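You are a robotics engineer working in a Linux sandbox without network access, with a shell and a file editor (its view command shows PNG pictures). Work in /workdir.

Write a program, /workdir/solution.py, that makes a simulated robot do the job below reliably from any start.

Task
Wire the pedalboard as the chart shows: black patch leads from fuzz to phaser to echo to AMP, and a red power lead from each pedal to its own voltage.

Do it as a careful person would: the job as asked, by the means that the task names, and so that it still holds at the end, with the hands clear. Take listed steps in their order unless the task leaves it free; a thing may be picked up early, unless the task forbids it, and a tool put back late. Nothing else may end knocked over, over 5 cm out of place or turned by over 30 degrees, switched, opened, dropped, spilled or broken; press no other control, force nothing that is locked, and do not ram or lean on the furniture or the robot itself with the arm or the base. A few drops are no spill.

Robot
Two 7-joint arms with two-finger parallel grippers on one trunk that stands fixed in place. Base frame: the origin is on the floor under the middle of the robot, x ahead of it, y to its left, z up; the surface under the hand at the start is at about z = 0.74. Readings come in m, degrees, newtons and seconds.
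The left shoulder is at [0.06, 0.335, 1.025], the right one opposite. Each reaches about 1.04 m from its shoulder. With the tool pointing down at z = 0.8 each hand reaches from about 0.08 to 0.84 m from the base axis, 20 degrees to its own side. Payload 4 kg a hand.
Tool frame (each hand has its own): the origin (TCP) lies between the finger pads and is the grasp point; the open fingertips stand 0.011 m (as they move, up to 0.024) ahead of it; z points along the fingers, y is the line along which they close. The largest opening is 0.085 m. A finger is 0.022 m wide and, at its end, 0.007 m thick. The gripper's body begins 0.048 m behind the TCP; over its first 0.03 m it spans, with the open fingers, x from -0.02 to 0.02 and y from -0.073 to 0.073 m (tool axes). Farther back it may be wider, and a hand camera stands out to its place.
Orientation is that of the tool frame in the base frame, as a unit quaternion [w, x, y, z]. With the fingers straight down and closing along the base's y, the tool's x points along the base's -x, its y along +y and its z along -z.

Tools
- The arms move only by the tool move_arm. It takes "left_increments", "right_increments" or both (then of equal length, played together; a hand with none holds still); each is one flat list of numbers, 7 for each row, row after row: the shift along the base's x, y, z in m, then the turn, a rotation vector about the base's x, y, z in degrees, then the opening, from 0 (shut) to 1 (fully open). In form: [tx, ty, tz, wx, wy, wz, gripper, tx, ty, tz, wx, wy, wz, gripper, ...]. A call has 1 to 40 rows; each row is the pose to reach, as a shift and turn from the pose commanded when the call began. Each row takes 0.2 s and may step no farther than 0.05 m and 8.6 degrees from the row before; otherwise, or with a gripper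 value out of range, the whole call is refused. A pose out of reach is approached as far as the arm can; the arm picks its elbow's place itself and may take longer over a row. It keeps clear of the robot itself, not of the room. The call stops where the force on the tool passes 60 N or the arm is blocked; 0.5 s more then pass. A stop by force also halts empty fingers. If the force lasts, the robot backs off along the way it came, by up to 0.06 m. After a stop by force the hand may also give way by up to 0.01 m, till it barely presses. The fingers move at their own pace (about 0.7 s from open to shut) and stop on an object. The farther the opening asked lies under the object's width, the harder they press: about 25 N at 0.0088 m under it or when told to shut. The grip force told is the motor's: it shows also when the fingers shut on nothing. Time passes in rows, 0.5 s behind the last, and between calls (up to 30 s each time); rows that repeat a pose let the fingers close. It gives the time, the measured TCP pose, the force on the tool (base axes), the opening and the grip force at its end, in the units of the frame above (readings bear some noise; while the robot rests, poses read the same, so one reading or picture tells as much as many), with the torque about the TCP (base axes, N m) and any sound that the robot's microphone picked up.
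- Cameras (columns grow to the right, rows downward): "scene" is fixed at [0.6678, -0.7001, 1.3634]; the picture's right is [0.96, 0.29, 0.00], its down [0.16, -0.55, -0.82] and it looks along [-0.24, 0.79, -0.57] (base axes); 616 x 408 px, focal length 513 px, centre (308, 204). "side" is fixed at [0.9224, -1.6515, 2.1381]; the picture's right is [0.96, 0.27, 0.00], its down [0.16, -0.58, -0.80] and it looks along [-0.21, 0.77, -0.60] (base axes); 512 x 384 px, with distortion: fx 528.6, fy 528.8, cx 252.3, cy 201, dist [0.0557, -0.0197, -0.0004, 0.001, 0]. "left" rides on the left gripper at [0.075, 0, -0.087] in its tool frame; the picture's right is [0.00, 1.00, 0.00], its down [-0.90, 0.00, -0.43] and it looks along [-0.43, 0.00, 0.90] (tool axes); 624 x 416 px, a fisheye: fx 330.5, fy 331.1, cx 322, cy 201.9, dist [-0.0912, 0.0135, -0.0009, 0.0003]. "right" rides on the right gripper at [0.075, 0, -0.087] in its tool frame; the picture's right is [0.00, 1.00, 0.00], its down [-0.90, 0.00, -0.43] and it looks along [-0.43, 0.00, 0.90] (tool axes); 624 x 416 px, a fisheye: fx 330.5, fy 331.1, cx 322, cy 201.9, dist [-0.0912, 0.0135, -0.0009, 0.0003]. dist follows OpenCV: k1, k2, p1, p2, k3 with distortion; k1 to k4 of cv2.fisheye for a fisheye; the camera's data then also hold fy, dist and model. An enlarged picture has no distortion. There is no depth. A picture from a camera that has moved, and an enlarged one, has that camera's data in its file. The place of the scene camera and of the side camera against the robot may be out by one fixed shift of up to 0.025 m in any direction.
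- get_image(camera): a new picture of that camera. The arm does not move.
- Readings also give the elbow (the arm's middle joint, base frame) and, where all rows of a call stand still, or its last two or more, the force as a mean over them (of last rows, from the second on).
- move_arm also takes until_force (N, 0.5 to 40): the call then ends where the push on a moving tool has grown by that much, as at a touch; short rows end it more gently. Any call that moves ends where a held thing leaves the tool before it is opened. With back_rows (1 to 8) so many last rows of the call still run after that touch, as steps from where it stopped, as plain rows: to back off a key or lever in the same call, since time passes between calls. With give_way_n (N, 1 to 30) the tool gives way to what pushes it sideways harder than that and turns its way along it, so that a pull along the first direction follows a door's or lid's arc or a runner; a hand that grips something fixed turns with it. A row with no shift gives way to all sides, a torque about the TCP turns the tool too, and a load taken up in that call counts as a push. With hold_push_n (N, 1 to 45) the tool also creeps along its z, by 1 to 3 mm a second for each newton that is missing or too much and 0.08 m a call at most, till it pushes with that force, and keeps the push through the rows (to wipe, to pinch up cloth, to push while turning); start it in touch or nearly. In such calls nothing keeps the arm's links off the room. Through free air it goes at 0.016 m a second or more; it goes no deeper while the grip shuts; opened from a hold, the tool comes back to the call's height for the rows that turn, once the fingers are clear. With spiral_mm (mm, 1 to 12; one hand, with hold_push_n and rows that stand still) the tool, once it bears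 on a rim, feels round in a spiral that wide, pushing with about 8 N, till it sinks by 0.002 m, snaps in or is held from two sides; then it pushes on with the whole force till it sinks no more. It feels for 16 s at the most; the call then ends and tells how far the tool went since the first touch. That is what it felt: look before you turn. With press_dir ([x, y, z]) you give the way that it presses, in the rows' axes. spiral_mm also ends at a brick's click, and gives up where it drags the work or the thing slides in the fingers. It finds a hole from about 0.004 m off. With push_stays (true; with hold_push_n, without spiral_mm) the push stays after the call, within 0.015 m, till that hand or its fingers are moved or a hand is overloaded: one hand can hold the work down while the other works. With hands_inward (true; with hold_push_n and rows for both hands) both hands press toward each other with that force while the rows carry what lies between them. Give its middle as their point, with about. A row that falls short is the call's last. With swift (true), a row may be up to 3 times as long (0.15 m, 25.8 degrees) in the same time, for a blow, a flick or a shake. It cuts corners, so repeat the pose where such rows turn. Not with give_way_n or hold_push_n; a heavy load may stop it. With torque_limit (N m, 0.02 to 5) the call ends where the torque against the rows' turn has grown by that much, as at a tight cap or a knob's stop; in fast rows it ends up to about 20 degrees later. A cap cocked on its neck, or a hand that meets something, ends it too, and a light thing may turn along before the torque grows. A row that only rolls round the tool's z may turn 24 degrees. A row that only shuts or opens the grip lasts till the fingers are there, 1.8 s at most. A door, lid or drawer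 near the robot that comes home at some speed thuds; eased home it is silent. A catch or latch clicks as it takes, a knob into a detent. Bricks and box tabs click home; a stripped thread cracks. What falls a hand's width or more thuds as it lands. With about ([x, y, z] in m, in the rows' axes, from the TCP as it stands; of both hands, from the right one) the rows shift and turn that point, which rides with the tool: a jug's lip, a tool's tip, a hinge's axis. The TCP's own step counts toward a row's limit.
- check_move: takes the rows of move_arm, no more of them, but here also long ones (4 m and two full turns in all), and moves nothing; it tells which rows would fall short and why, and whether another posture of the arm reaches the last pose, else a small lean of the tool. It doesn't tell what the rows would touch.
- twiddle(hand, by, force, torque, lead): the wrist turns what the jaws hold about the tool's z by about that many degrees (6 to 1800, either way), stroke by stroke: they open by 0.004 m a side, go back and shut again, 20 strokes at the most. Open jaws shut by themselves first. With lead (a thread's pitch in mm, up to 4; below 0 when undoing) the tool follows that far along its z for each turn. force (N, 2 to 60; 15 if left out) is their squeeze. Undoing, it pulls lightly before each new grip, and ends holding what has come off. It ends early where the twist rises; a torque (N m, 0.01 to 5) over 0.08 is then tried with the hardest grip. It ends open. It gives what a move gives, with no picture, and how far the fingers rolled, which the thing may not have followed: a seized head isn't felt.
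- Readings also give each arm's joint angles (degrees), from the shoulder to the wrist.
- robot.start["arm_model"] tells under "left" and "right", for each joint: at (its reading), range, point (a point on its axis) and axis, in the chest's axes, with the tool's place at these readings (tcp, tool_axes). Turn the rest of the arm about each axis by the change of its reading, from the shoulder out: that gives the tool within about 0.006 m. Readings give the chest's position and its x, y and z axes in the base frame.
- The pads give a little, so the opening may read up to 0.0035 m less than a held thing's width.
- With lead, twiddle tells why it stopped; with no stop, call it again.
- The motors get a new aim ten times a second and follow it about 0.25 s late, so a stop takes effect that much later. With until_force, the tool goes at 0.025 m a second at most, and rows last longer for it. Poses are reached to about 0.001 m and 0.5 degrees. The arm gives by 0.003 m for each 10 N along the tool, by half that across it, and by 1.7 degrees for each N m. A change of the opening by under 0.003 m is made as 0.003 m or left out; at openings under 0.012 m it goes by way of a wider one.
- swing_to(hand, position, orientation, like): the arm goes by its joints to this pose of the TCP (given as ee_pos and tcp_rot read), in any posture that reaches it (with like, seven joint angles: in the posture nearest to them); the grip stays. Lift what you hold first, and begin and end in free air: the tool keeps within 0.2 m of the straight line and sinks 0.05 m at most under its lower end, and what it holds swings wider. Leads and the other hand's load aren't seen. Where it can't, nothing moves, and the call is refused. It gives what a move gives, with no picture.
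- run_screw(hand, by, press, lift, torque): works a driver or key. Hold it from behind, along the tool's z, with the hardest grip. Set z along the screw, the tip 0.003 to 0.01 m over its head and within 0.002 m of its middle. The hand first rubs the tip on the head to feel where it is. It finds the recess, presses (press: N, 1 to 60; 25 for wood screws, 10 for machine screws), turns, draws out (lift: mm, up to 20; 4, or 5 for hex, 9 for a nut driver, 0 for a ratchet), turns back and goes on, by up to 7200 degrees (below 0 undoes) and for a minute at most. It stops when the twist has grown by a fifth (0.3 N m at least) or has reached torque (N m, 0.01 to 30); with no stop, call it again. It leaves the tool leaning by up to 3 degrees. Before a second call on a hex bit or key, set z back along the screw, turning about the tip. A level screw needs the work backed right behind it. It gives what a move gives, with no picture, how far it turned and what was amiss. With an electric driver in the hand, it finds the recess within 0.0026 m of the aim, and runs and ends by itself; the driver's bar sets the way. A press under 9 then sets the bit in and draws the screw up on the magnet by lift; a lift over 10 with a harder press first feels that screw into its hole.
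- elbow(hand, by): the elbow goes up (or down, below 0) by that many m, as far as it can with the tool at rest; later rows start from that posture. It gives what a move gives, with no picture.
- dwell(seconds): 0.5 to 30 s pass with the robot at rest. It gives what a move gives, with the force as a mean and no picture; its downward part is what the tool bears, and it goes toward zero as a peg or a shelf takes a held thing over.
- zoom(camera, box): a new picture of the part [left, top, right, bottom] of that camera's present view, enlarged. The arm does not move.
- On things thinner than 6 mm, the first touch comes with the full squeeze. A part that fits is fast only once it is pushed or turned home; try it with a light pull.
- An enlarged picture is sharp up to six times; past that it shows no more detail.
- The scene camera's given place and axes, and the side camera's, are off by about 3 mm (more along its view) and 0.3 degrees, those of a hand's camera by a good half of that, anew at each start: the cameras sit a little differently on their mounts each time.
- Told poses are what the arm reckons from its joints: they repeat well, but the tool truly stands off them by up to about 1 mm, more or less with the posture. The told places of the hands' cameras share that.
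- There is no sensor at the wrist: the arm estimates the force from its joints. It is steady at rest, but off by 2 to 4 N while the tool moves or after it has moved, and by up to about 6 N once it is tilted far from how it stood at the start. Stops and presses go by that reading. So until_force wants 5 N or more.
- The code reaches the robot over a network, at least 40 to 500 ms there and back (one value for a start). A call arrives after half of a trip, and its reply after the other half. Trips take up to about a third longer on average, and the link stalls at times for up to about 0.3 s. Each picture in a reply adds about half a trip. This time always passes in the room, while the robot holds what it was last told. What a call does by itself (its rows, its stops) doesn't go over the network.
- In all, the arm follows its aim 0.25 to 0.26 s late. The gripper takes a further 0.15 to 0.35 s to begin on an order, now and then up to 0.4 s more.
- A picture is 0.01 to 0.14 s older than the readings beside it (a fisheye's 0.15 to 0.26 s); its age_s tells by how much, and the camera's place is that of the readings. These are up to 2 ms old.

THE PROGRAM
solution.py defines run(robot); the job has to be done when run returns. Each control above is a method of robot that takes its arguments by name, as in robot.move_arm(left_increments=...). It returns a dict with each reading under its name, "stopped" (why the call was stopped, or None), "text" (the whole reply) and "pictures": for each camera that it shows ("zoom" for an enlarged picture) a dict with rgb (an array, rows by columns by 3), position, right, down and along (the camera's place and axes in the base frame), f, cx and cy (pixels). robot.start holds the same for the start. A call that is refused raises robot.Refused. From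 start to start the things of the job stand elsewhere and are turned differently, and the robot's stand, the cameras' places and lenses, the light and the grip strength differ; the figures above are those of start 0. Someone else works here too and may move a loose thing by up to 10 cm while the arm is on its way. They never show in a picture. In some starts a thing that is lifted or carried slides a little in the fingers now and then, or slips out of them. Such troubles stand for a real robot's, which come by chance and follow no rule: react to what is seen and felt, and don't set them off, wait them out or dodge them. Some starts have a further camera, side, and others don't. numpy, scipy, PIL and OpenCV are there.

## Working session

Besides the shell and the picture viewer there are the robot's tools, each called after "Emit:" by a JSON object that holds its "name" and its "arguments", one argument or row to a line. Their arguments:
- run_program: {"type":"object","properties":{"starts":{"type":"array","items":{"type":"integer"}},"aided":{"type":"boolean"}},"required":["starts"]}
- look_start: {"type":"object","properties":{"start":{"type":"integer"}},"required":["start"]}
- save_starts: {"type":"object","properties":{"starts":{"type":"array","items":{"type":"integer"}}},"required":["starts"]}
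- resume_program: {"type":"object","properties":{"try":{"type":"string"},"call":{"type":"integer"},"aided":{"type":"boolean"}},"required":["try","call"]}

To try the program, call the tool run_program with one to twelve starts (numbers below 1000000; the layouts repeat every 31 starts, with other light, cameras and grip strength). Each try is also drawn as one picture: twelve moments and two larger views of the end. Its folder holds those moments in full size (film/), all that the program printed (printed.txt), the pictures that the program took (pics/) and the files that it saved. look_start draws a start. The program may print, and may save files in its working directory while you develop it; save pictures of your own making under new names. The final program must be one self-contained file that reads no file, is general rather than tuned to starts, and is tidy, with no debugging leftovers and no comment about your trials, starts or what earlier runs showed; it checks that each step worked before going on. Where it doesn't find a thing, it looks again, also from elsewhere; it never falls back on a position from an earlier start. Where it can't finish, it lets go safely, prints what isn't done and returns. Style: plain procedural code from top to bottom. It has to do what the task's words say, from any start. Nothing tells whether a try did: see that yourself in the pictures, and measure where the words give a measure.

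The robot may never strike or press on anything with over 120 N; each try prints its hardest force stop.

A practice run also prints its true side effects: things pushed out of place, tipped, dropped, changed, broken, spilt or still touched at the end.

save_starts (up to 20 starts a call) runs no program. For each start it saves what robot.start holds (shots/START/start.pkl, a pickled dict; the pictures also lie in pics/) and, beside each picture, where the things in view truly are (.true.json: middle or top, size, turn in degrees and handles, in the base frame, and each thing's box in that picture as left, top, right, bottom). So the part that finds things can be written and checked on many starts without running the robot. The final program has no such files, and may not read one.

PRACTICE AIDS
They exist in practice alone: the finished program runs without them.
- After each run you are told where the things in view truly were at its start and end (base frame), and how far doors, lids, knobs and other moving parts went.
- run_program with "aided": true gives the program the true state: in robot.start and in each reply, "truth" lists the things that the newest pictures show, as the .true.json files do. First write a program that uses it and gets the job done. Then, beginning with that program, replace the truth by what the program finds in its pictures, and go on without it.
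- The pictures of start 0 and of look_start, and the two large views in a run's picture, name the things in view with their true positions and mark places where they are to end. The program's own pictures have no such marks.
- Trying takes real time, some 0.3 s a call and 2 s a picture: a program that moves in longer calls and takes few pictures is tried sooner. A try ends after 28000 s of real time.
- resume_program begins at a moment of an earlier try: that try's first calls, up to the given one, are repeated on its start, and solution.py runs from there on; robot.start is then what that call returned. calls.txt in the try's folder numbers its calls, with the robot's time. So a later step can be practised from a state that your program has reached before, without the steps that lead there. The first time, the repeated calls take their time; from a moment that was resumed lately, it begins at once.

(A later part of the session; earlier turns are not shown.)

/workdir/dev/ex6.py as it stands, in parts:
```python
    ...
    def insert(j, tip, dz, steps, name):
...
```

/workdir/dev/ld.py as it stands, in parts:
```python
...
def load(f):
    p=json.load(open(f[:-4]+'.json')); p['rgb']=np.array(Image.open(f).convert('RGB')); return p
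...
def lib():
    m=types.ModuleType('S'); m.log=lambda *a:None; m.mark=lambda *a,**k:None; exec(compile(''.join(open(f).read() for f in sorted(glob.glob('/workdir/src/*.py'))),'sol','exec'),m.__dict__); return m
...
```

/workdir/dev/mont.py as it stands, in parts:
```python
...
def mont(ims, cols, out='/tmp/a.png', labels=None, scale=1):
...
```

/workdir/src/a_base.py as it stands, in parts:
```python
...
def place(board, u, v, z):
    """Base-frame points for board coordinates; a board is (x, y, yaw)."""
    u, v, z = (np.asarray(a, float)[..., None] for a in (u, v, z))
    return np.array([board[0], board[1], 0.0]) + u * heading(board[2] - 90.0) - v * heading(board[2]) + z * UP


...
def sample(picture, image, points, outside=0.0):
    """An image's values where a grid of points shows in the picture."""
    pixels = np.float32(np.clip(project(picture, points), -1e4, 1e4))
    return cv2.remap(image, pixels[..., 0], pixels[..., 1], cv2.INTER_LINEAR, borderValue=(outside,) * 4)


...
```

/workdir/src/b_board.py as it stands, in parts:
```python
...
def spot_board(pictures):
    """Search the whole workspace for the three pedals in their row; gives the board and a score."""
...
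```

```bash
cd /workdir; cat src/d_plan.py src/e_act.py; cat dev/build.sh dev/debug.py dev/exp.sh
```

```text
# ---------------------------------------------------------------- choosing a grip

def plug_line(plug, start, end):
    return plug['centre'] + np.arange(start, end, 0.001)[:, None] * heading(plug['yaw'])


def map_room(plan, leads):
    """Add to the plan how far each place is from the nearest cable or plug."""
    taken = np.uint8(np.maximum(plan['patch'], plan['power']) > 0.45)

    def paint(points, width, value):
        cv2.polylines(taken, [np.int32(np.round(plan_pixels(plan, points)[::-1].T))], False, value, width)

    def beneath(points):
        return points * [1, 1, 0] + (TABLE + 0.005) * UP

    hanging = [lead['path'][k:k + 2] for lead in leads if lead['path'] is not None
               for k in np.flatnonzero(lead['path'][:-1, 2] > TABLE + 0.009)]
    for piece in hanging:
        paint(piece, 9, 0)
    for piece in hanging:
        paint(beneath(piece), 4, 1)
    for plug in (end for lead in leads for end in lead['ends'] if end and end['kind'] == 'patch' and 'socket' not in end):
        paint(beneath(plug_line(plug, -0.010, 0.011)), 11, 1)
        paint(beneath(plug_line(plug, 0.015, 0.043)), 5, 1)
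    plan['room'] = np.float32(ndimage.distance_transform_edt(taken == 0) / 1000)


def room_at(plan, points):
    return read(plan, 'room', points * [1, 1, 0] + (TABLE + 0.005) * UP)


def finger_room(plan, position, axes, gap):
    """How far the nearest cable or plug is from the middle of either fingertip."""
    x, y = np.meshgrid(np.linspace(-0.009, 0.009, 5), [-gap / 2 - 0.0035, gap / 2 + 0.0035])
    return room_at(plan, position + np.c_[x.ravel(), y.ravel(), np.full(10, FINGERTIP)] @ axes.T).min()


def hand_shape(gap):
    """Points on the outside of the gripper and its camera, in the tool frame."""
    z = np.linspace(FINGERTIP, -0.1, 22)
    levels = [-0.1, -0.068, -0.027, -0.013, FINGERTIP]
    x = np.interp(z, levels, [0.042, 0.022, 0.016, 0.012, 0.011])
    y = np.interp(z, levels, [0.045, 0.067, gap / 2 + 0.032, gap / 2 + 0.014, gap / 2 + 0.007])
    camera = [(a, b, c) for a, c in ((0.098, -0.072), (0.075, -0.082), (0.055, -0.09)) for b in (-0.025, 0, 0.025)]
    return np.vstack([np.c_[a * x, b * y, z] for a in (-1, 1) for b in (-1, 0, 1)] + [camera])


def board_room(job, position, axes, gap):
    """How far the hand, coming down from above, stays from the board, its knobs and the seated plugs."""
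    solids = [(-0.03, 0.498, -0.12, 0.011, BOX_Z[0]), (-0.016, 0.484, -0.1, 0.0, BOX_Z[1]),
              (-0.005, 0.473, -0.1, -0.02, BOX_Z[1] + 0.017), (-0.1, 0.6, -0.4, -0.11, 1.06)]
    solids += [(SOCKETS[s] - 0.007, SOCKETS[s] + 0.007, 0.0, 0.042, JACK_Z + 0.007) for s in filled(job)]
    points = position + hand_shape(gap) @ axes.T
    u, v = on_board(job['board'], points)
    u0, u1, v0, v1, top = np.array(solids).T[..., None]
    return np.max([u0 - u, u - u1, v0 - v, v - v1, points[:, 2] - top], axis=0).min()


def filled(job):
    return [socket for kind in PLUGS for sockets in job['seated'][kind] for socket in sockets]


def grip_pose(point, angles, gap, ahead, floor):
    """Where the TCP stands to take a thing lying along the yaw, with the fingertips that far above the table."""
    axes = attitude(*angles)
    lowest = min((axes @ (x, y, FINGERTIP))[2] for x in (-0.011, 0.011) for y in (-gap / 2 - 0.007, gap / 2 + 0.007))
    upward = -attitude(angles[0], 0.0, angles[2])[:, 2]
    position = point + ahead * heading(angles[0])
    return position + upward * (TABLE + floor - lowest - position[2]) / upward[2]


def holding(held, centre, angles):
    """The stop at which a point held in the tool frame comes to a place."""
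    return centre - attitude(*angles) @ held, tuple(angles)


def worst_reach(hand, stops):
    """The smallest reach margin along a way, also counting the room left in the wrist's last joint."""
    margin = np.inf
    for (start, first), (end, last) in zip(stops, stops[1:]):
        first, last = (np.array([wound_yaw(hand, p, a[0]), *a[1:]]) for p, a in ((start, first), (end, last)))
        for t in np.linspace(0, 1, 2 + int(np.linalg.norm(end - start) / 0.05)):
            position, angles = start + t * (end - start), first + t * (last - first)
            twist = abs(angles[0] - middle_yaw(hand, position))
            margin = min(margin, reach_margin(hand, position, attitude(*angles)), 0.002 * (172.0 - twist))
            if margin < 0:
                return margin
    return margin


def socket_stop(board, grip, depth, rise=0.0):
    """The stop at which the held plug's tip is that deep in its socket."""
    centre = place(board, SOCKETS[grip['socket']], PLUGS[grip['kind']]['tip'] - depth, JACK_Z + rise)
    return holding(grip['held'], centre, (board[2], grip['angles'][1], grip['lean']))


def take_grip(grip, point, yaw):
    """The grip, set on a point of a lead that runs along the yaw."""
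    angles = (yaw, *grip['angles'][1:])
    position = grip_pose(point, angles, grip['gap'], grip['ahead'], grip['floor'])
    return dict(grip, angles=angles, position=position, held=(point - position) @ attitude(*angles))


def grip_stops(grip):
    return [(grip['position'] + HOVER * UP, grip['angles']), (grip['position'], grip['angles'])]


def carry_stops(board, grip):
    return [(grip['position'] + (JACK_Z + CARRY - TABLE - 0.006) * UP, grip['angles']),
            socket_stop(board, grip, -STAND_OFF, CARRY), socket_stop(board, grip, -STAND_OFF)]


def plugging_grips(job, plan, plug, socket):
    """The ways to take a plug so that it can go straight into the socket, each with a cost."""
    shape, grips = PLUGS[plug['kind']], []
    gap = 2 * shape['radius'] + 0.011
    for pitch in (15, 8, 22, 0, 29, -6):
        for roll in (0, -5, 5):
            for back in (0.0, 0.005):
                front = FINGERTIP * np.sin(np.radians(pitch)) + 0.011 * np.cos(np.radians(pitch))
                grip = take_grip({'kind': plug['kind'], 'plug': plug, 'socket': socket, 'gap': gap, 'angles': (0, pitch, roll),
                                  'ahead': BARREL - 0.004 - front - back, 'floor': 0.0007}, plug['centre'], plug['yaw'])
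                axes = attitude(*grip['angles'])
                room = finger_room(plan, grip['position'], axes, gap)
                if room < 0.004 or board_room(job, grip['position'], axes, gap) < 0.003:
                    continue
                cost = 0.06 * abs(pitch - 15) + 0.3 * abs(roll) + 150 * back + 3 * ramp(room, 0.007, 0.004)
                for hand in SHOULDER:
                    for lean in (0, -12, 12):
                        option = dict(grip, hand=hand, lean=lean)
                        home = socket_stop(job['board'], option, shape['tip'] - BARREL + 0.008)
                        margin = worst_reach(hand, grip_stops(option) + carry_stops(job['board'], option) + [home])
                        if margin > 0.004:
                            extra = 0.1 * abs(lean) + 2.5 * ramp(margin, 0.035, 0.004) + (1.5 if hand == 'left' else 0)
                            grips.append(dict(option, cost=cost + extra))
                        if margin > 0.03:
                            break
    return grips


def turning(path):
    return wrap(np.diff(bearing(np.diff(path, axis=0)))).sum()


def mate_risk(job, lead, end, socket):
    """How likely plugging one end of a loose lead into the socket leaves the other end badly placed."""
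    plug, mate = lead['ends'][end], lead['ends'][1 - end]
    if mate is None:
        return 6.0
    bend = turning(lead['path'] if end else lead['path'][::-1]) + wrap(job['board'][2] - plug['yaw'])
    span = np.linalg.norm(mate['centre'] - 0.055 * heading(mate['yaw']) - place(job['board'], SOCKETS[socket], 0.07, TABLE))
    near_edge = ramp(within(job['table'], mate['centre']), 0.06, 0.0)
    near_board = ramp(on_board(job['board'], mate['centre'])[1], 0.075, 0.05)
    return 2.0 * ramp(abs(bend), 120, 270) + 25 * max(0.0, span - 0.17) + 1.0 * near_edge + 2.0 * near_board


def lead_points(lead, end):
    """Places to take hold of a lead near one end: point, yaw toward that end, way on to the barrel, thickness."""
    plug, points = lead['ends'][end], []
    kind = next(e for e in lead['ends'] if e)['kind']
    if plug:
        spots = [(-0.004, 2 * PLUGS[kind]['radius']), (-0.012, 2 * PLUGS[kind]['radius'])] + [(0.03, 0.0063)] * (kind == 'patch')
        points = [(plug['centre'] + s * heading(plug['yaw']), plug['yaw'], -s, width) for s, width in spots]
    path = lead['path'] if end == 0 else lead['path'][::-1]
    for k in range(3, len(path) - 3, 2):
        rest = TAIL + 0.005 * k
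        if path[k, 2] < TABLE + 0.006 and abs(turning(path[k - 3:k + 4])) < 50 and rest < 0.24:
            points.append((path[k] * [1, 1, 0] + (TABLE + 0.002) * UP, bearing(path[k - 2] - path[k + 2]), rest, PLUGS[kind]['cable']))
    return points


def shifting_grips(job, plan, lead, end):
    """The ways to take hold of a lead so as to lay one of its plugs somewhere better, each with a cost."""
    grips = []
    for point, yaw, rest, width in lead_points(lead, end):
        if within(job['table'], point) < 0.006:
            continue
        thick, gap = width > 0.01, width + 0.010
        for turn in (0, 180):
            for pitch, roll in ((0, 0), (15, 0), (-15, 0), (30, 0)) + ((0, 9), (0, -9), (0, 15), (0, -15)) * thick:
                ahead = -FINGERTIP * np.sin(np.radians(pitch))
                grip = take_grip({'gap': gap, 'angles': (0, pitch, roll), 'ahead': ahead, 'width': width, 'rest': rest, 'yaw': yaw,
                                  'point': point, 'floor': 0.0005 if thick and not roll else -0.0007}, point, yaw + turn)
                axes = attitude(*grip['angles'])
                room = finger_room(plan, grip['position'], axes, gap)
                if room < 0.003 or board_room(job, grip['position'], axes, gap) < 0.003:
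                    continue
                cost = 25 * abs(rest) + 0.03 * abs(pitch) + 0.08 * abs(roll) + 0.002 * turn + 3 * ramp(room, 0.007, 0.003)
                for hand in SHOULDER:
                    margin = worst_reach(hand, grip_stops(grip))
                    if margin > 0.004:
                        grips.append(dict(grip, hand=hand, cost=cost + 1.5 * ramp(margin, 0.03, 0.004) + (0.7 if hand == 'left' else 0)))
    return sorted(grips, key=lambda grip: grip['cost'])


def lay_stops(job, plan, grip, anchor):
    """The stops that lay the gripped plug on a free part of the table, within reach of its cable's anchor."""
    board = job['board']
    u, v, turn = (g.ravel() for g in np.meshgrid(np.arange(0.04, 0.56, 0.015), np.arange(0.09, 0.25, 0.015), np.arange(-120, 121, 20)))
    centres, yaws = place(board, u, v, grip['point'][2]), grip['yaw'] + turn
    points = centres - grip['rest'] * heading(yaws)
    along, across = (g.reshape(-1, 1, 1) for g in np.meshgrid((-0.03, -0.015, 0.0, 0.015, 0.035), (-0.012, 0.0, 0.012)))
    bed = centres + along * heading(yaws) + across * heading(yaws + 90.0)
    shift = points - grip['point']
    distance = np.linalg.norm(shift, axis=1)
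    cost = 8 * ramp(room_at(plan, bed).min(0), 0.02, 0.0) + 8 * ramp(within(job['table'], bed).min(0), 0.05, 0.0)
    cost += 8 * ramp(np.minimum(on_board(board, bed)[1].min(0), on_board(board, points)[1]), 0.09, 0.05)
    cost += 8 * ramp(within(job['table'], points), 0.03, 0.0) + 3 * ramp(room_at(plan, points), 0.012, 0.0)
    cost += 15 * distance + 0.015 * abs(turn) + 6 * ramp(distance, 0.05, 0.02)
    cost += (10 + 300 * max(grip['rest'] - 0.03, 0)) * np.maximum(shift @ heading(grip['yaw']), 0)
    cost += 5 * ramp(np.linalg.norm((centres - SHOULDER['right'])[:, :2], axis=1), 0.30, 0.22)
    cost += 3 * ramp(abs(wrap(yaws - board[2])), 110, 170)
    if anchor is not None:
        cost += 300 * np.maximum(np.linalg.norm(points - 0.03 * heading(yaws) - anchor, axis=1) - (CABLE - 0.05 - grip['rest']), 0)
    lift = (0.05 + (0.5 * grip['rest'] if grip['hanging'] else 0.0)) * UP
    for i in np.argsort(cost)[:400]:
        angles = (grip['angles'][0] + turn[i], *grip['angles'][1:])
        goal = holding(grip['held'], points[i] + 0.002 * UP, angles)[0]
        stops = [(grip['position'] + lift, grip['angles']), (goal + lift, angles), (goal, angles)]
        if board_room(job, goal, attitude(*angles), grip['gap']) > 0.004 and worst_reach(grip['hand'], stops) > 0.008:
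            log('lay', np.round([u[i], v[i], turn[i], cost[i]], 3))  #D
            return stops
    return None


# ---------------------------------------------------------------- handling a plug

def take_turn(robot, job, hand):
    """Have only this hand over the table."""
    if job['working'] == hand:
        return
    if job['working']:
        other = job['working']
        go(robot, other, [ready(job['board'], other), (PARKED[other], (job['board'][2], 0, 0))], 0.0, settle=0)
    go(robot, hand, [ready(job['board'], hand)], 0.0)
    job['working'] = hand


def ready(board, hand):
    return lookout(board, 0.28) if hand == 'right' else (place(board, 0.08, 0.17, 1.03), (board[2], 0, 0))


def rise(robot, hand, gap):
    position = tool_pose(hand)[0]
    go(robot, hand, [(position * [1, 1, 0] + max(position[2], TABLE + 0.12) * UP, tool_angles(hand))], gap, step=0.03, settle=0)


def holds(hand, width):
    return -0.0036 < now[hand + '_finger_gap'] - width < 0.0016 and now[hand + '_finger_gap'] > 0.0008


def close_look(robot, hand, plug):
    """The plug as seen from just above, or None if it is no longer there."""
    frame = (*plug['centre'][:2], plug['yaw'] + 90.0)
    picture = zoom_on(robot, hand, place(frame, [-0.06, -0.06, 0.06, 0.06], [-0.045, 0.045] * 2, TABLE))
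    plan = make_plan([picture], frame, (-0.065, 0.065), (-0.05, 0.05))
    seen = polish_plug(plan, plug['kind'], plug['centre'], plug['yaw'])
    log('close look', np.round((seen['centre'] - plug['centre']) @ attitude(plug['yaw']) * 1000, 1), round(wrap(seen['yaw'] - plug['yaw']), 1), round(seen['score'], 2), round(plug['score'], 2))  #D
    mark('close', plug=plug, seen=seen)  #D
    return seen if seen['score'] > 0.4 else None


def pinch(robot, grip, width):
    """Come down from the hover, shut the fingers and tell whether they hold something that wide."""
    hand, low = grip['hand'], (grip['position'], grip['angles'])
    if go(robot, hand, [(low[0] + 0.018 * UP, low[1])], grip['gap'], step=0.02):
        go(robot, hand, [low], grip['gap'], step=0.004, until_force=9.0)
        error = tool_pose(hand)[0] - low[0]
        log('down', np.round(error * 1000, 1), now[hand + '_force'], now['stopped'])  #D
        if error[2] < 0.0018:
            nudge(robot, hand, np.zeros(3), 0.0, rows=3)
            log('gap', now[hand + '_finger_gap'], now[hand + '_grasp_force'], now[hand + '_force'])  #D
            if holds(hand, width):
                return True
            nudge(robot, hand, np.zeros(3), grip['gap'], rows=3)
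    rise(robot, hand, grip['gap'])
    return False


def find_socket(robot, hand, board, kind, socket):
    """The board, shifted so that the socket is where the camera sees it between the fingers; None if unseen."""
    cell, half, search = 0.0002, (26 if kind == 'patch' else 23), 45
    z, u = np.mgrid[half + search:-half - search - 1:-1, -half - search:half + search + 1] * cell
    grid = place(board, SOCKETS[socket] + u, 0.0, JACK_Z + z)
    picture = zoom_on(robot, hand, place(board, SOCKETS[socket] + np.array([-0.02, 0.02] * 2), [-0.02, -0.02, 0.075, 0.075], JACK_Z))
    radius = np.hypot(*np.mgrid[-half:half + 1, -half:half + 1]) * cell
    pattern = radius > 0.0038 if kind == 'patch' else abs(radius - 0.00375) < 0.0003
    face = sample(picture, np.float32(picture['rgb']).mean(2), grid)
    match = cv2.matchTemplate(face, cv2.GaussianBlur(np.float32(pattern), (0, 0), 1.5), cv2.TM_CCOEFF_NORMED)
    row, column = np.unravel_index(match.argmax(), match.shape)
    eye = picture['position']
    sight = grid[row + half, column + half] - eye
    shift = eye + sight * (JACK_Z - eye[2]) / sight[2] - place(board, SOCKETS[socket], 0.0, JACK_Z)
    log('socket', socket, round(float(match.max()), 2), np.round(np.array(on_board((0, 0, board[2]), shift)) * 1000, 1))  #D
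    mark('socket', board=board, socket=socket, kind=kind)  #D
    return board + [shift[0], shift[1], 0.0] if match.max() > (0.75 if kind == 'patch' else 0.55) else None


def push_in(robot, board, grip):
    """Push the plug along its socket in small steps. Gives whether it snapped home, and how deep it is."""
    hand, inward = grip['hand'], heading(board[2])
    full = PLUGS[grip['kind']]['tip'] - BARREL
    mouth = socket_stop(board, grip, 0.0)[0]
    go(robot, hand, [socket_stop(board, grip, -0.004)], 0.0, step=0.01)
    idle = np.array(now[hand + '_force'])
    aim = depth = (tool_pose(hand)[0] - mouth) @ inward
    home = False
    while not home and depth < full + 0.006 and aim < full + 0.022:
        step = 0.007 if aim < -0.002 or 0.004 < depth < full - 0.014 else 0.0025
        reply = nudge(robot, hand, step * inward, 0.0, rows=int(step / 0.003) + 1)
        aim += step
        depth, push = (tool_pose(hand)[0] - mouth) @ inward, (idle - now[hand + '_force']) @ inward
        home = 'snap' in reply['text']
        log('   push aim %.1f depth %.1f F %.1f' % (aim * 1000, depth * 1000, push), np.round((now[hand + '_force'] - idle) @ attitude(board[2]), 1)[1:], now[hand + '_finger_gap'], brief(reply))  #D
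        if reply['stopped'] or push > (13.0 if depth < 0.002 and grip['kind'] == 'patch' else 27.0):
            break
    home = 'snap' in nudge(robot, hand, (depth - aim) * inward, 0.0)['text'] or home
    return home, depth


def connect(robot, job, grip):
    """Take the plug, carry it to its socket and push it home; else put it back. Tells whether it is home."""
    hand, kind, board = grip['hand'], grip['kind'], job['board']
    width = 2 * PLUGS[kind]['radius']
    if not go(robot, hand, grip_stops(grip)[:1], grip['gap']):
        return False
    plug = close_look(robot, hand, grip['plug'])
    if plug is None:
        return False
    grip = take_grip(grip, plug['centre'], plug['yaw'])
    if not pinch(robot, grip, width):
        return False
    position, axes = tool_pose(hand)
    grip['held'] = (plug['centre'] - position) @ axes * [1, 0, 1]
    way = carry_stops(board, grip)
    arrived = go(robot, hand, way[:2], 0.0, step=0.02, turn=6.0, settle=0)
    arrived = arrived and holds(hand, width) and go(robot, hand, way[2:], 0.0, step=0.015)
    log('carried', arrived, now[hand + '_finger_gap'], now[hand + '_force'], now[hand + '_joint angles'])  #D
    for attempt in range(2 if arrived else 0):
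        seen = find_socket(robot, hand, board, kind, grip['socket'])
        if seen is None or not holds(hand, width):
            break
        board = seen
        home, depth = push_in(robot, board, grip)
        if home:
            nudge(robot, hand, np.zeros(3), width + 0.009, rows=3)
            rise(robot, hand, width + 0.009)
            return True
        go(robot, hand, [socket_stop(board, grip, -STAND_OFF)], 0.0, step=0.005, until_force=12.0)
    if now[hand + '_finger_gap'] > 0.002:
        go(robot, hand, way[1::-1] + [(grip['position'] + 0.015 * UP, grip['angles'])], 0.0, step=0.02, turn=6.0, settle=0)
        set_down(robot, hand, (grip['position'] + 0.001 * UP, grip['angles']), grip['gap'])
    rise(robot, hand, grip['gap'])
    return False


def set_down(robot, hand, stop, gap):
    go(robot, hand, [stop], 0.0, step=0.004, settle=0, until_force=8.0)
    nudge(robot, hand, np.zeros(3), gap, rows=3)


def shift_lead(robot, grip, stops):
    """Take hold of a lead and lay it down at the last of the stops."""
    hand = grip['hand']
    if not go(robot, hand, grip_stops(grip)[:1], grip['gap']) or not pinch(robot, grip, grip['width']):
        return False
    go(robot, hand, stops[:-1] + [(stops[-1][0] + 0.015 * UP, stops[-1][1])], 0.0, step=0.015, turn=5.0, settle=0)
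    set_down(robot, hand, stops[-1], grip['gap'])
    rise(robot, hand, grip['gap'])
    return True


# ---------------------------------------------------------------- the job

def survey(robot, job):
    """Look down on the table; update the board's pose and give the plan, or None if the board isn't found."""
    for attempt in range(4):
        take_turn(robot, job, 'right')
        board = job['board']
        go(robot, 'right', [lookout(board, 0.28 + 0.02 * attempt)], 0.0)
        pictures = [zoom_on(robot, 'right', place(board, [a, a, b, b], [-0.07, 0.31] * 2, TABLE)) for a, b in ((-0.09, 0.3), (0.22, 0.61))]
        fitted, match = fit_board(pictures, board)
        log('survey', np.round(fitted, 4), round(match, 2), now['clock'])  #D
        if match > 0.22:
            job['board'] = fitted
            if np.hypot(*(fitted - board)[:2]) < 0.03:
                mark('survey', board=fitted, seated=job['seated'], earlier=job['earlier'], table=job['table'])  #D
                return make_plan(pictures, fitted, (-0.1, 0.64), (-0.03, 0.34))
        else:
            spotted, score = spot_board([note(robot.get_image(camera=c))['pictures'][c] for c in ('scene', 'right')])
            job['board'] = spotted if score > 2.0 else board
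    return None


def next_step(robot, job, kind, index):
    """Look, then bring a connection one step on: plug in one end, or lay a plug where it can be taken."""
    plan = survey(robot, job)
    if plan is None:
        return
    job['table'] = job['table'] or table_outline(plan)
    found = {k: find_leads(plan, job['table'], job['board'], k, job['seated'][k], job['earlier'][k]) for k in PLUGS}
    for k, (leads, _) in found.items():
        job['earlier'][k] = [np.array([e['centre'] for e in lead['ends']]) for lead in leads
                             if all(e and 'socket' not in e for e in lead['ends'])]
    map_room(plan, found['patch'][0] + found['power'][0])
    leads, lead_margin = found[kind]
    log('leads', [(round(l['cost'], 1), [e and (e.get('socket') or (*np.int32(np.array(on_board(job['board'], e['centre'])) * 1000).tolist(), int(wrap(e['yaw'] - job['board'][2])), round(float(e['score']), 2))) for e in l['ends']]) for l in leads], round(lead_margin, 1))  #D
    done = job['seated'][kind][index]
    sockets = [socket for socket in WIRING[kind][index] if socket not in done]
    if done:
        ends = [(lead, 1) for lead in leads if lead['ends'][0] and lead['ends'][0].get('socket') == done[0]]
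    else:
        ends = [(lead, end) for lead in leads if lead['ends'][0] and 'socket' not in lead['ends'][0] for end in (0, 1)]
    grips = []
    for lead, end in ends:
        plug = lead['ends'][end]
        for socket in sockets if plug and within(job['table'], plug['centre']) > 0.0 else ():
            risk = 0.0 if done else mate_risk(job, lead, end, socket) + 6 * on_board(job['board'], plug['centre'])[1]
            risk += 2.5 * failures(job, plug['centre'])
            grips += [dict(g, cost=g['cost'] + risk) for g in plugging_grips(job, plan, plug, socket)]
    for grip in sorted(grips, key=lambda g: g['cost'])[:8]:
        if failures(job, grip['plug']['centre']) >= 2:
            break
        take_turn(robot, job, grip['hand'])
        home = socket_stop(job['board'], grip, PLUGS[kind]['tip'] - BARREL + 0.006)
        log('try', grip['hand'], grip['socket'], np.int32(np.array(on_board(job['board'], grip['plug']['centre'])) * 1000), grip['angles'][1:], grip['lean'], round(grip['cost'], 1))  #D
        if can_follow(robot, grip['hand'], grip_stops(grip) + carry_stops(job['board'], grip) + [home]):
            if connect(robot, job, grip):
                done.append(grip['socket'])
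                log('SEATED', grip['socket'], now['clock'])  #D
            else:
                job['failed'].append(grip['plug']['centre'])
                log('FAILED', grip['socket'], now['clock'])  #D
            return
    options = []
    for lead, end in ends:
        other = lead['ends'][1 - end]
        anchor = other['centre'] - 0.05 * heading(other['yaw']) if other and 'socket' in other else None
        options += [(dict(g, cost=g['cost'] + 2 * failures(job, g['point']), hanging=lead['ends'][end] is None), anchor)
                    for g in shifting_grips(job, plan, lead, end)]
    for grip, anchor in sorted(options, key=lambda option: option[0]['cost'])[:12]:
        stops = lay_stops(job, plan, grip, anchor)
        if stops:
            take_turn(robot, job, grip['hand'])
            log('SHIFT', grip['hand'], np.int32(np.array(on_board(job['board'], grip['point'])) * 1000), np.round(grip['angles']), grip['rest'], round(grip['cost'], 1))  #D
            if can_follow(robot, grip['hand'], grip_stops(grip) + stops):
                if not shift_lead(robot, grip, stops):
                    job['failed'].append(grip['point'])
                return


def failures(job, point):
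    return sum(np.linalg.norm(point - earlier) < 0.012 for earlier in job['failed'])


def run(robot):
    note(robot.start)
    for hand in SHOULDER:
        lenses[hand] = mount(hand, robot.start['pictures'][hand])
    board, score = spot_board([robot.start['pictures'][camera] for camera in ('scene', 'left', 'right')])
    job = {'board': board, 'table': None, 'working': None, 'failed': [],
           'seated': {kind: [[], [], []] for kind in WIRING}, 'earlier': {kind: [] for kind in WIRING}}
    for hand in ('left', 'right'):
        flip_wrist(robot, hand)
        true_camera(robot, hand)
        if hand == 'left':
            go(robot, hand, [(PARKED[hand], (board[2], 0, 0))], 0.0, settle=0)
    for kind, connections in WIRING.items():
        for index in range(len(connections)):
            for attempt in range(7):
                if len(job['seated'][kind][index]) < 2:
                    next_step(robot, job, kind, index)
    survey(robot, job)
    missing = [socket for socket in SOCKETS if socket not in filled(job)]
    print('Not connected: ' + ', '.join(missing) if missing else 'All six leads are connected.')
#!/bin/bash
# build.sh [final]
cd /workdir
if [ "$1" = final ]; then cat src/*.py | grep -v '#D$' > solution.py; else cat src/*.py dev/debug.py > solution.py; fi
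python3 -m py_compile solution.py && wc -l solution.py

import pickle, copy, traceback, time
_marks = []; _n = [0]; _kept = []
np.set_printoptions(suppress=True, precision=4, linewidth=200, legacy='1.25')
def log(*a):
    with open('log.txt', 'a') as f: print('[%d]' % _n[0], *a, file=f)
def brief(r):
    return [l[:300] for l in r['text'].split('\n') if l and not any(l.startswith(k) for k in ('left_', 'right_', 'chest', 'clock', 'left j', 'right j'))]
def keep(p, hand):
    _kept.append(dict({k: v for k, v in p.items() if k != 'rgb'}, call=_n[0], hand=hand, tool=tool_pose(hand), gap=now[hand + '_finger_gap'], truth=now.get('truth'))); return p
def mark(tag, **k):
    _marks.append(dict(copy.deepcopy(k), tag=tag, call=_n[0], pics=_kept[-2:] if tag == 'survey' else _kept[-1:]))
    pickle.dump(dict(marks=_marks, kept=_kept, fix={h: lenses[h]['fix'] for h in lenses}), open('marks.pkl', 'wb'))
class _Count:
    def __init__(s, r): s.r = r; s.start = r.start; s.Refused = r.Refused
    def __getattr__(s, name):
        def f(**k):
            _n[0] += 1
            r = getattr(s.r, name)(**k)
            extra = [l for l in brief(r) if 'snap' not in l] if name in ('move_arm', 'swing_to') else None
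            if extra: log('   !', extra)
            return r
        return f
_run = run
def run(robot):
    log('begin')
    try: _run(_Count(robot))
    except Exception:
        log(traceback.format_exc()); print(traceback.format_exc()[-600:])
    t = open('log.txt').read(); print('seated', t.count('SEATED'), 'failed', t.count('FAILED'), 'shifts', t.count('SHIFT'), 'cpu', int(time.process_time()))
#!/bin/bash
cd /workdir; cat src/*.py $1 dev/debug.py > solution.py; python3 -m py_compile solution.py
```

```bash
cd /workdir; ls runs | tail -20; cut -c1-220 runs/011_start3/log.txt | head -120
```

```text
010_start14
010_start18
010_start21
010_start24
010_start25
010_start3
010_start4
010_start5
010_start7
011_start0
011_start21
011_start3
011_start7
012_start21
013_start21
014_start21
015_start21
016_start21
017_start21
018_start21
[3] camera left [ 0.     -0.0003  0.    ] 0.57062465
[7] camera right [ 0.    -0.001  0.   ] 0.27251035
[11] survey [ 0.4996 -0.0832 -1.688 ] 0.46 38.8
[11] leads [(2.4, [(183, 238, -99, 0.97), (175, 273, -99, 1.0)]), (2.8, [(196, 159, -89, 0.98), (197, 194, -89, 1.03)]), (3.6, [(216, 48, -97, 0.95), (213, 82, -95, 0.98)])] 50.0
[11] try right FUZZ OUT [196 159] (15, 0) 0 1.0
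[14] close look [-1.1  3.6  0. ] 0.8 0.69 0.98
[16] down [ 0.1 -0.4  0.1] [2.1, -1.0, -1.2] None
[17] gap 0.0128 40.1 [2.1, -0.8, -1.2]
[19] carried True 0.0128 [0.3, -2.0, -1.3] [12.6, 33.2, -26.6, 124.1, -118.0, -26.1, -92.4]
[20] socket FUZZ OUT 0.98 [ 2.4 -0.4]
[22]    push aim 3.4 depth 2.9 F -0.6 [ 1.3 -0.7] 0.0128 []
[23]    push aim 5.9 depth 5.8 F 3.5 [ 1.8 -1.6] 0.0128 []
[24]    push aim 12.9 depth 11.5 F 2.3 [2.8 1.1] 0.0128 []
[25]    push aim 19.9 depth 18.4 F 4.4 [ 2.5 -2.6] 0.0128 []
[26]    push aim 22.4 depth 19.2 F 8.1 [ 3.  -3.3] 0.0128 []
[27]    push aim 24.9 depth 20.3 F 11.4 [ 3.4 -5. ] 0.0128 []
[28]    push aim 27.4 depth 20.8 F 14.1 [ 2.9 -4.5] 0.0128 []
[29]    push aim 29.9 depth 23.8 F 11.2 [ 1.4 -2.8] 0.0128 []
[30]    push aim 32.4 depth 27.7 F 10.7 [ 2.  -2.1] 0.0128 []
[31]    push aim 34.9 depth 30.1 F 10.9 [ 3.4 -3.4] 0.0128 ['heard: snap']
[34] SEATED FUZZ OUT 78.1
[37] survey [ 0.4994 -0.0833 -1.6583] 0.47 80.7
[37] leads [(2.7, ['FUZZ OUT', (189, 194, -95, 1.04)]), (-0.4, [(180, 239, -94, 0.96), (176, 274, -94, 1.0)]), (0.8, [(216, 49, -98, 0.95), (213, 83, -95, 0.97)])] 8.9
[37] try right PHASER IN [189 194] (15, 0) 0 0.0
[40] close look [-0.2  4.5  0. ] -0.8 0.88 1.04
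[42] down [ 0.2  0.1 -0.2] [0.7, -0.9, 1.0] None
[43] gap 0.0128 40.3 [2.2, -1.0, 1.0]
[46] carried True 0.0128 [1.5, -1.4, 0.4] [6.7, 30.6, -23.7, 129.0, -114.1, -20.9, -89.8]
[47] socket PHASER IN 0.98 [2. 0.]
[49]    push aim 3.0 depth 2.4 F 0.7 [-1.9 -2. ] 0.0128 []
[50]    push aim 5.5 depth 5.4 F 1.4 [-0.4 -5.1] 0.0128 []
[51]    push aim 12.5 depth 11.7 F 2.5 [-0.8 -3. ] 0.0128 []
[52]    push aim 19.5 depth 18.5 F 3.6 [-1.6 -3.9] 0.0128 []
[53]    push aim 22.0 depth 19.3 F 8.4 [-3.5 -6.3] 0.0128 []
[54]    push aim 24.5 depth 20.1 F 10.8 [-3.1 -6.2] 0.0128 []
[55]    push aim 27.0 depth 20.9 F 12.5 [-0.4 -6. ] 0.0128 []
[56]    push aim 29.5 depth 21.6 F 16.4 [-0.9 -6.8] 0.0128 []
[57]    push aim 32.0 depth 27.6 F 10.7 [-1.6 -5. ] 0.0128 []
[58]    push aim 34.5 depth 30.3 F 11.7 [-2.1 -3.9] 0.0128 ['heard: snap']
[61] SEATED PHASER IN 120.6
[64] survey [ 0.4996 -0.0833 -1.6341] 0.46 123.0
[64] leads [(6.0, ['FUZZ OUT', 'PHASER IN']), (-0.3, [(177, 274, -95, 1.0), (181, 239, -95, 0.95)]), (1.1, [(216, 49, -98, 0.94), (213, 83, -95, 0.98)])] 50.0
[64] try right PHASER OUT [216  49] (-6, 5) 0 3.1
[67] close look [-1.   3.8  0. ] 0.0 0.94 0.94
[69] down [-0.5  0.4 -0.5] [1.5, -0.5, -0.8] None
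[70] gap 0.0128 39.6 [1.6, -0.4, -0.7]
[73] carried True 0.0128 [0.8, -0.5, -0.1] [-26.7, 47.8, -54.8, 110.9, -134.3, -53.6, -54.0]
[74] socket PHASER OUT 0.98 [ 2.  -1.5]
[76]    push aim 3.2 depth 4.0 F -1.4 [-1.4 -1.1] 0.0128 []
[77]    push aim 10.2 depth 9.5 F 2.2 [-0.7 -1.3] 0.0128 []
[78]    push aim 17.2 depth 16.8 F 2.3 [-1.2 -2.7] 0.0128 []
[79]    push aim 19.7 depth 17.2 F 4.2 [-0.3 -3.7] 0.0128 []
[80]    push aim 22.2 depth 18.2 F 8.9 [-0.2 -4.2] 0.0128 []
[81]    push aim 24.7 depth 18.4 F 12.2 [ 0.2 -5. ] 0.0128 []
[82]    push aim 27.2 depth 19.6 F 14.8 [-0.3 -5.3] 0.0128 []
[83]    push aim 29.7 depth 25.2 F 7.7 [-1.2 -2.8] 0.0128 []
[84]    push aim 32.2 depth 28.1 F 7.7 [-1.2 -4.2] 0.0128 []
[85]    push aim 34.7 depth 29.9 F 8.3 [-2.4 -4. ] 0.0128 ['heard: snap']
[88] SEATED PHASER OUT 162.9
[91] survey [ 0.4998 -0.0833 -1.6742] 0.47 165.3
[91] leads [(4.3, ['FUZZ OUT', 'PHASER IN']), (5.0, ['PHASER OUT', (265, 66, -39, 0.87)]), (-0.6, [(177, 274, -94, 1.0), (182, 239, -94, 0.96)])] 8.9
[91] try right ECHO IN [265  66] (15, 0) 0 0.0
[94] close look [-3.2  1.2  0. ] -0.8 0.65 0.87
[96] down [-0.1 -0.1  0.4] [1.0, -0.8, 0.2] None
[97] gap 0.0128 39.9 [1.1, -1.0, 0.9]
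[99] carried True 0.0128 [1.0, -1.9, -1.3] [-60.1, 36.7, -45.0, 128.8, -112.0, -21.4, -41.0]
[100] socket ECHO IN 0.97 [1.8 0.8]
[102]    push aim 3.2 depth 3.6 F 1.5 [0.3 0.3] 0.0128 []
[103]    push aim 5.7 depth 5.6 F 2.8 [ 1.8 -1.7] 0.0128 []
[104]    push aim 12.7 depth 11.6 F 3.0 [ 3.3 -1.2] 0.0128 []
[105]    push aim 19.7 depth 18.4 F 5.9 [ 2.6 -0.7] 0.0128 []
[106]    push aim 22.2 depth 19.7 F 5.5 [ 4.3 -2.8] 0.0128 []
[107]    push aim 24.7 depth 20.7 F 10.5 [ 3.5 -5.6] 0.0128 []
[108]    push aim 27.2 depth 21.6 F 14.0 [ 2.6 -4.5] 0.0128 []
[109]    push aim 29.7 depth 22.5 F 15.5 [ 2.3 -5.3] 0.0128 []
[110]    push aim 32.2 depth 24.9 F 15.8 [ 1.1 -5.1] 0.0128 []
[111]    push aim 34.7 depth 26.2 F 15.5 [ 2.2 -5.5] 0.0128 []
[112]    push aim 37.2 depth 28.3 F 16.9 [ 2.6 -5.3] 0.0128 []
[113]    push aim 39.7 depth 30.1 F 17.9 [ 4.1 -6.1] 0.0128 []
[114]    push aim 42.2 depth 32.8 F 18.1 [ 4.3 -6.3] 0.0128 ['heard: snap']
[117] SEATED ECHO IN 203.5
[120] survey [ 0.4997 -0.0828 -1.6032] 0.45 205.9
[120] leads [(4.3, ['FUZZ OUT', 'PHASER IN']), (3.7, ['PHASER OUT', 'ECHO IN']), (-0.5, [(181, 240, -94, 0.95), (177, 274, -95, 1.0)])] 50.0
[120] try right AMP [181 240] (15, 0) 0 7.3
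[123] close look [-1.2  3.7  0. ] -2.4 0.73 0.95
[125] down [ 0.4 -0.4 -0.1] [1.7, -1.8, 0.4] None
[126] gap 0.0128 39.7 [1.6, -1.6, 0.3]
[129] carried True 0.0128 [0.7, -1.2, -1.0] [-38.6, 29.9, -26.7, 132.5, -120.5, -10.7, -42.6]
[130] socket AMP 0.98 [2.4 1.5]
[132]    push aim 2.5 depth 2.4 F -1.9 [-0.1  0. ] 0.0128 []
[133]    push aim 5.0 depth 4.8 F -1.3 [ 0.3 -1.2] 0.0128 []
[134]    push aim 12.0 depth 11.6 F 0.2 [-0.9 -0.3] 0.0128 []
[135]    push aim 19.0 depth 17.4 F 2.3 [ 1.5 -1.6] 0.0128 []
[136]    push aim 21.5 depth 19.7 F 3.5 [-0.6 -1.5] 0.0128 []
[137]    push aim 24.0 depth 20.3 F 5.1 [-1.3 -3.1] 0.0128 []
[138]    push aim 26.5 depth 21.3 F 9.5 [-1.6 -3.9] 0.0128 []
[139]    push aim 29.0 depth 22.1 F 12.6 [-1. -6.] 0.0128 []
[140]    push aim 31.5 depth 22.8 F 14.0 [ 0.6 -6.1] 0.0128 []
[141]    push aim 34.0 depth 26.6 F 13.4 [ 0.2 -6.1] 0.0128 []
[142]    push aim 36.5 depth 29.2 F 11.7 [-1.  -5.3] 0.0128 []
[143]    push aim 39.0 depth 31.2 F 13.5 [ 0.3 -5.3] 0.0128 []
[144]    push aim 41.5 depth 33.0 F 14.2 [-1.3 -4.2] 0.0128 ['heard: snap']
[147] SEATED AMP 248.3
[150] survey [ 0.4998 -0.0832 -1.6179] 0.43 250.5
[150] leads [(4.6, ['FUZZ OUT', 'PHASER IN']), (3.7, ['PHASER OUT', 'ECHO IN']), (7.8, ['AMP', (266, 313, 172, 0.57)])] 5.5
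[150] lay [  0.19    0.135 -60.      3.344]
[150] SHIFT right [272 273] [169.  30.   0.] 0.04 1.9
[155] down [ 0.  -0.4  1.1] [-0.2, -1.6, 3.0] None
[156] gap 0.0027 40.3 [0.1, 0.0, 3.0]
[163] survey [ 0.4997 -0.083  -1.6144] 0.45 281.4
[163] leads [(4.4, ['FUZZ OUT', 'PHASER IN']), (4.3, ['PHASER OUT', 'ECHO IN']), (9.9, ['AMP', (200, 133, 101, 0.65)])] 12.7
[163] try right ECHO OUT [200 133] (15, 0) 0 0.0
[166] close look [ 1.6 -4.6  0. ] -2.4 0.39 0.65
[166] FAILED ECHO OUT 290.9
[169] survey [ 0.4998 -0.0831 -1.6028] 0.43 295.0
[169] leads [(4.7, ['FUZZ OUT', 'PHASER IN']), (4.3, ['PHASER OUT', 'ECHO IN']), (10.7, ['AMP', (201, 134, 101, 0.63)])] 12.2
[169] try right ECHO OUT [201 134] (15, 0) 0 2.6
[172] close look [-0.3 -4.9  0. ] -2.4 0.38 0.63
[172] FAILED ECHO OUT 304.2
[175] survey [ 0.5    -0.083  -1.6175] 0.43 308.4
```

```bash
cd /workdir; cat dev/sv.py dev/e1.py dev/ds.py; ls runs/011_start3 | head; python3 dev/sv.py 011_start3 2>&1 | tail -20
```

```text
"""sv.py run call [call...] : draw surveys with the current finder"""
from ld import *
import pickle,time
def marks(run): return pickle.load(open(f'/workdir/runs/{run}/marks.pkl','rb'))
def picture(run,meta):
    fs=sorted(glob.glob(f'/workdir/runs/{run}/pics/*zoom.png'))
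    K=marks(run)['kept']; i=[k['call'] for k in K].index(meta['call'])
    return dict(meta,rgb=np.array(Image.open(fs[i]).convert('RGB')))
def surveys(run): return [m for m in marks(run)['marks'] if m['tag']=='survey']
def desc(S,b,leads): return [(round(float(l['cost']),1), [e and (e.get('socket') or (*np.int32(np.array(S.on_board(b, e['centre'])) * 1000).tolist(), int(S.wrap(e['yaw'] - b[2])), round(float(e['score']), 2))) for e in l['ends']]) for l in leads]
if __name__=='__main__':
    S=lib(); ims=[];lab=[]; raw='raw' in sys.argv
    for a in sys.argv[1:]:
        if a=='raw': continue
        if 'start' in a: run=a; continue
        m=min(surveys(run),key=lambda m:abs(m['call']-int(a))); P=[picture(run,p) for p in m['pics']]; b=m['board']
        plan=S.make_plan(P,b,(-0.1,0.64),(-0.03,0.34)); tab=m['table'] or S.table_outline(plan); L=[]
        if not raw:
          for k in S.PLUGS:
            l,mg=S.find_leads(plan,tab,b,k,m['seated'][k],m['earlier'][k]); L+=l; print(run,m['call'],k,desc(S,b,l),round(mg,1))
        ims.append(draw(S,P,plan,L,tab)); lab.append(f'{run} {m["call"]}')
    mont(ims,2,labels=lab)

def run(robot):
    note(robot.start); hand='right'; yaw=45.0469; A=np.array([heading(yaw),heading(yaw+90),UP]).T
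    p0,R0=tool_pose(hand); aim=np.zeros(3)
    def st(d,gap=0.0,rows=1,**k):
        nonlocal aim
        aim=aim+d; r=nudge(robot,hand,A@np.array(d)/1000,gap,rows=rows,**k)
        p,R=tool_pose(hand)
        print('aim',aim,'at',np.round((p-p0)@A*1000,1),'rot',np.round(Rotation.from_matrix(R@R0.T).as_rotvec(degrees=True)@A,1),'F',np.round(np.array(now['right_force'])@A,1),'T',np.round(np.array(now['right_wrist_torque'])@A,2),now['right_finger_gap'],'SNAP'*('snap' in r['text']))
        return 'snap' in r['text']
    def wig(axis,angles,about):
        rows=[float(x) for a in angles for x in (0,0,0,*(a*np.array(axis)),0)]
        r=note(robot.move_arm(right_increments=rows,about=[float(x) for x in about])); print('wig',np.round(axis,1),angles,'snap' in r['text'],end=' '); return st([0,0,0])
    go(robot,hand,[(p0+A@[0.024,0,0.0016],tool_angles(hand))],0.0,step=0.003); aim=np.array([24,0,1.6])
    for d in ([3,0,0],[3,0,0],[2,0,0]): st(d)
    ab=np.array([0,0,0.787-tool_pose(hand)[0][2]])
    ab=ab+A[:,0]*0.025
    wig(A[:,1],[2,3,0,-2,-3,0],ab)
    wig(A[:,2],[2,3,0,-2,-3,0],ab)
    for k in range(6):
        if wig(A[:,0],[5,0,-5,0,5,0,-5,0],ab) or st([1.5,0,0]): break
"""dataset of surveys: plan + true loose patch plug centres"""
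from sv import *
def each(runs,step=1):
    for run in runs:
        try: ms=surveys(run)
        except Exception: continue
        for m in ms[::step]:
            yield run,m,[picture(run,p) for p in m['pics']]
def true_plugs(m,kind):
    T=[t for p in m['pics'] for t in (p['truth'] or []) if t['name']==kind+' plug']; out=[]
    for t in T:
        c=np.array(t['centre'])
        if not any(np.linalg.norm(c-o)<.003 for o in out): out.append(c)
    return out
calls.txt
film
film.png
log.txt
marks.pkl
pics
printed.txt
solution.py
Traceback (most recent call last):
  File "/workdir/dev/sv.py", line 22, in <module>
    mont(ims,2,labels=lab)
    ~~~~^^^^^^^^^^^^^^^^^^
  File "/workdir/dev/mont.py", line 5, in mont
    H=max(i.shape[0] for i in ims);W=max(i.shape[1] for i in ims)
ValueError: max() iterable argument is empty
```

View /workdir/start0/pics/000_scene.png

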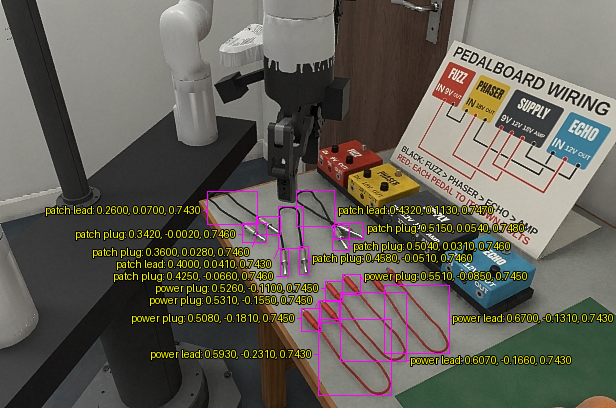

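```bash
cd /workdir/dev; cat ld.py mont.py; python3 - <<'E'
from ld import *
S=lib()
ims=[]
for n in range(0,31,2):
    st=pickle.load(open(f'/workdir/shots/{n}/start.pkl','rb')) if False else None
E
python3 - <<'E'
import sys; sys.path.insert(0,'/workdir/dev')
from ld import *
import pickle
S=lib(); ims=[]; lab=[]
for n in range(0,31):
    st=pickle.load(open(f'/workdir/shots/{n}/start.pkl','rb'))
    b,sc=S.spot_board([st['pictures'][c] for c in ('scene','left','right')])
    h,u=np.mgrid[0.36:0.0:-0.002,0.0:0.5:0.002]
    g=S.place(b,u,-0.135-h*0.35,0.74+h*0.93)
    p=st['pictures']['scene']
    ims.append(S.sample(p,p['rgb'],g)); lab.append(str(n))
mont(ims,6,labels=lab)
E
```

```text
import json,glob,sys,os,numpy as np,cv2,types
from PIL import Image
sys.path.insert(0,'/workdir/dev')
from mont import mont
def load(f):
    p=json.load(open(f[:-4]+'.json')); p['rgb']=np.array(Image.open(f).convert('RGB')); return p
def pics(run,pat='*zoom'): return [load(f) for f in sorted(glob.glob(f'/workdir/runs/{run}/pics/{pat}.png'))]
def lib():
    m=types.ModuleType('S'); m.log=lambda *a:None; m.mark=lambda *a,**k:None; exec(compile(''.join(open(f).read() for f in sorted(glob.glob('/workdir/src/*.py'))),'sol','exec'),m.__dict__); return m
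def draw(S,P,plan,leads=(),table=None,extra=(),scale=1):
    h,w=plan['seen'].shape; v,u=np.mgrid[0:h,0:w]*0.001
    G=S.place(plan['frame'],u+plan['corner'][0],v+plan['corner'][1],S.TABLE+.005); im=np.zeros((h,w,3),np.uint8)
    for p in P:
        a=S.sample(p,p['rgb'],G); m=a.min(2)>0; im[m]=a[m]
    im=cv2.resize(im,None,fx=scale,fy=scale)
    px=lambda X:np.int32(S.plan_pixels(plan,np.array(X))[::-1].T*scale+.5)
    if table: cv2.polylines(im,[px(table[0]+[0,0,S.TABLE])],True,(255,255,255))
    for k,l in enumerate(leads):
        c=[(0,255,0),(0,255,255),(255,255,0)][k%3]
        if l['path'] is not None: cv2.polylines(im,[px(l['path'])],False,c)
        for e in l['ends']:
            if e: a,b=px([e['centre'],e['centre']+.03*S.heading(e['yaw'])]); cv2.circle(im,a,3,c); cv2.line(im,a,b,c)
    for X in extra: cv2.circle(im,px([X])[0],5,(255,0,255),2)
    return im
import sys, numpy as np
from PIL import Image, ImageDraw
def mont(ims, cols, out='/tmp/a.png', labels=None, scale=1):
    ims=[np.array(Image.open(i).convert('RGB')) if isinstance(i,str) else i for i in ims]
    H=max(i.shape[0] for i in ims);W=max(i.shape[1] for i in ims)
    o=np.zeros((H*(-(-len(ims)//cols)),W*cols,3),np.uint8)
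    for k,i in enumerate(ims):
        if i.ndim==2: i=np.dstack([i]*3)
        o[k//cols*H:k//cols*H+i.shape[0],k%cols*W:k%cols*W+i.shape[1]]=i
    im=Image.fromarray(o)
    if scale!=1: im=im.resize((int(im.width*scale),int(im.height*scale)),Image.LANCZOS)
    if labels:
        d=ImageDraw.Draw(im)
        for k,l in enumerate(labels): d.text((k%cols*W*scale+3,k//cols*H*scale+3),str(l),fill=(0,255,0))
    im.save(out)
if __name__=='__main__':
    mont(sys.argv[3:],int(sys.argv[1]),labels=[f.split('/')[-1] for f in sys.argv[3:]],scale=float(sys.argv[2]))
```

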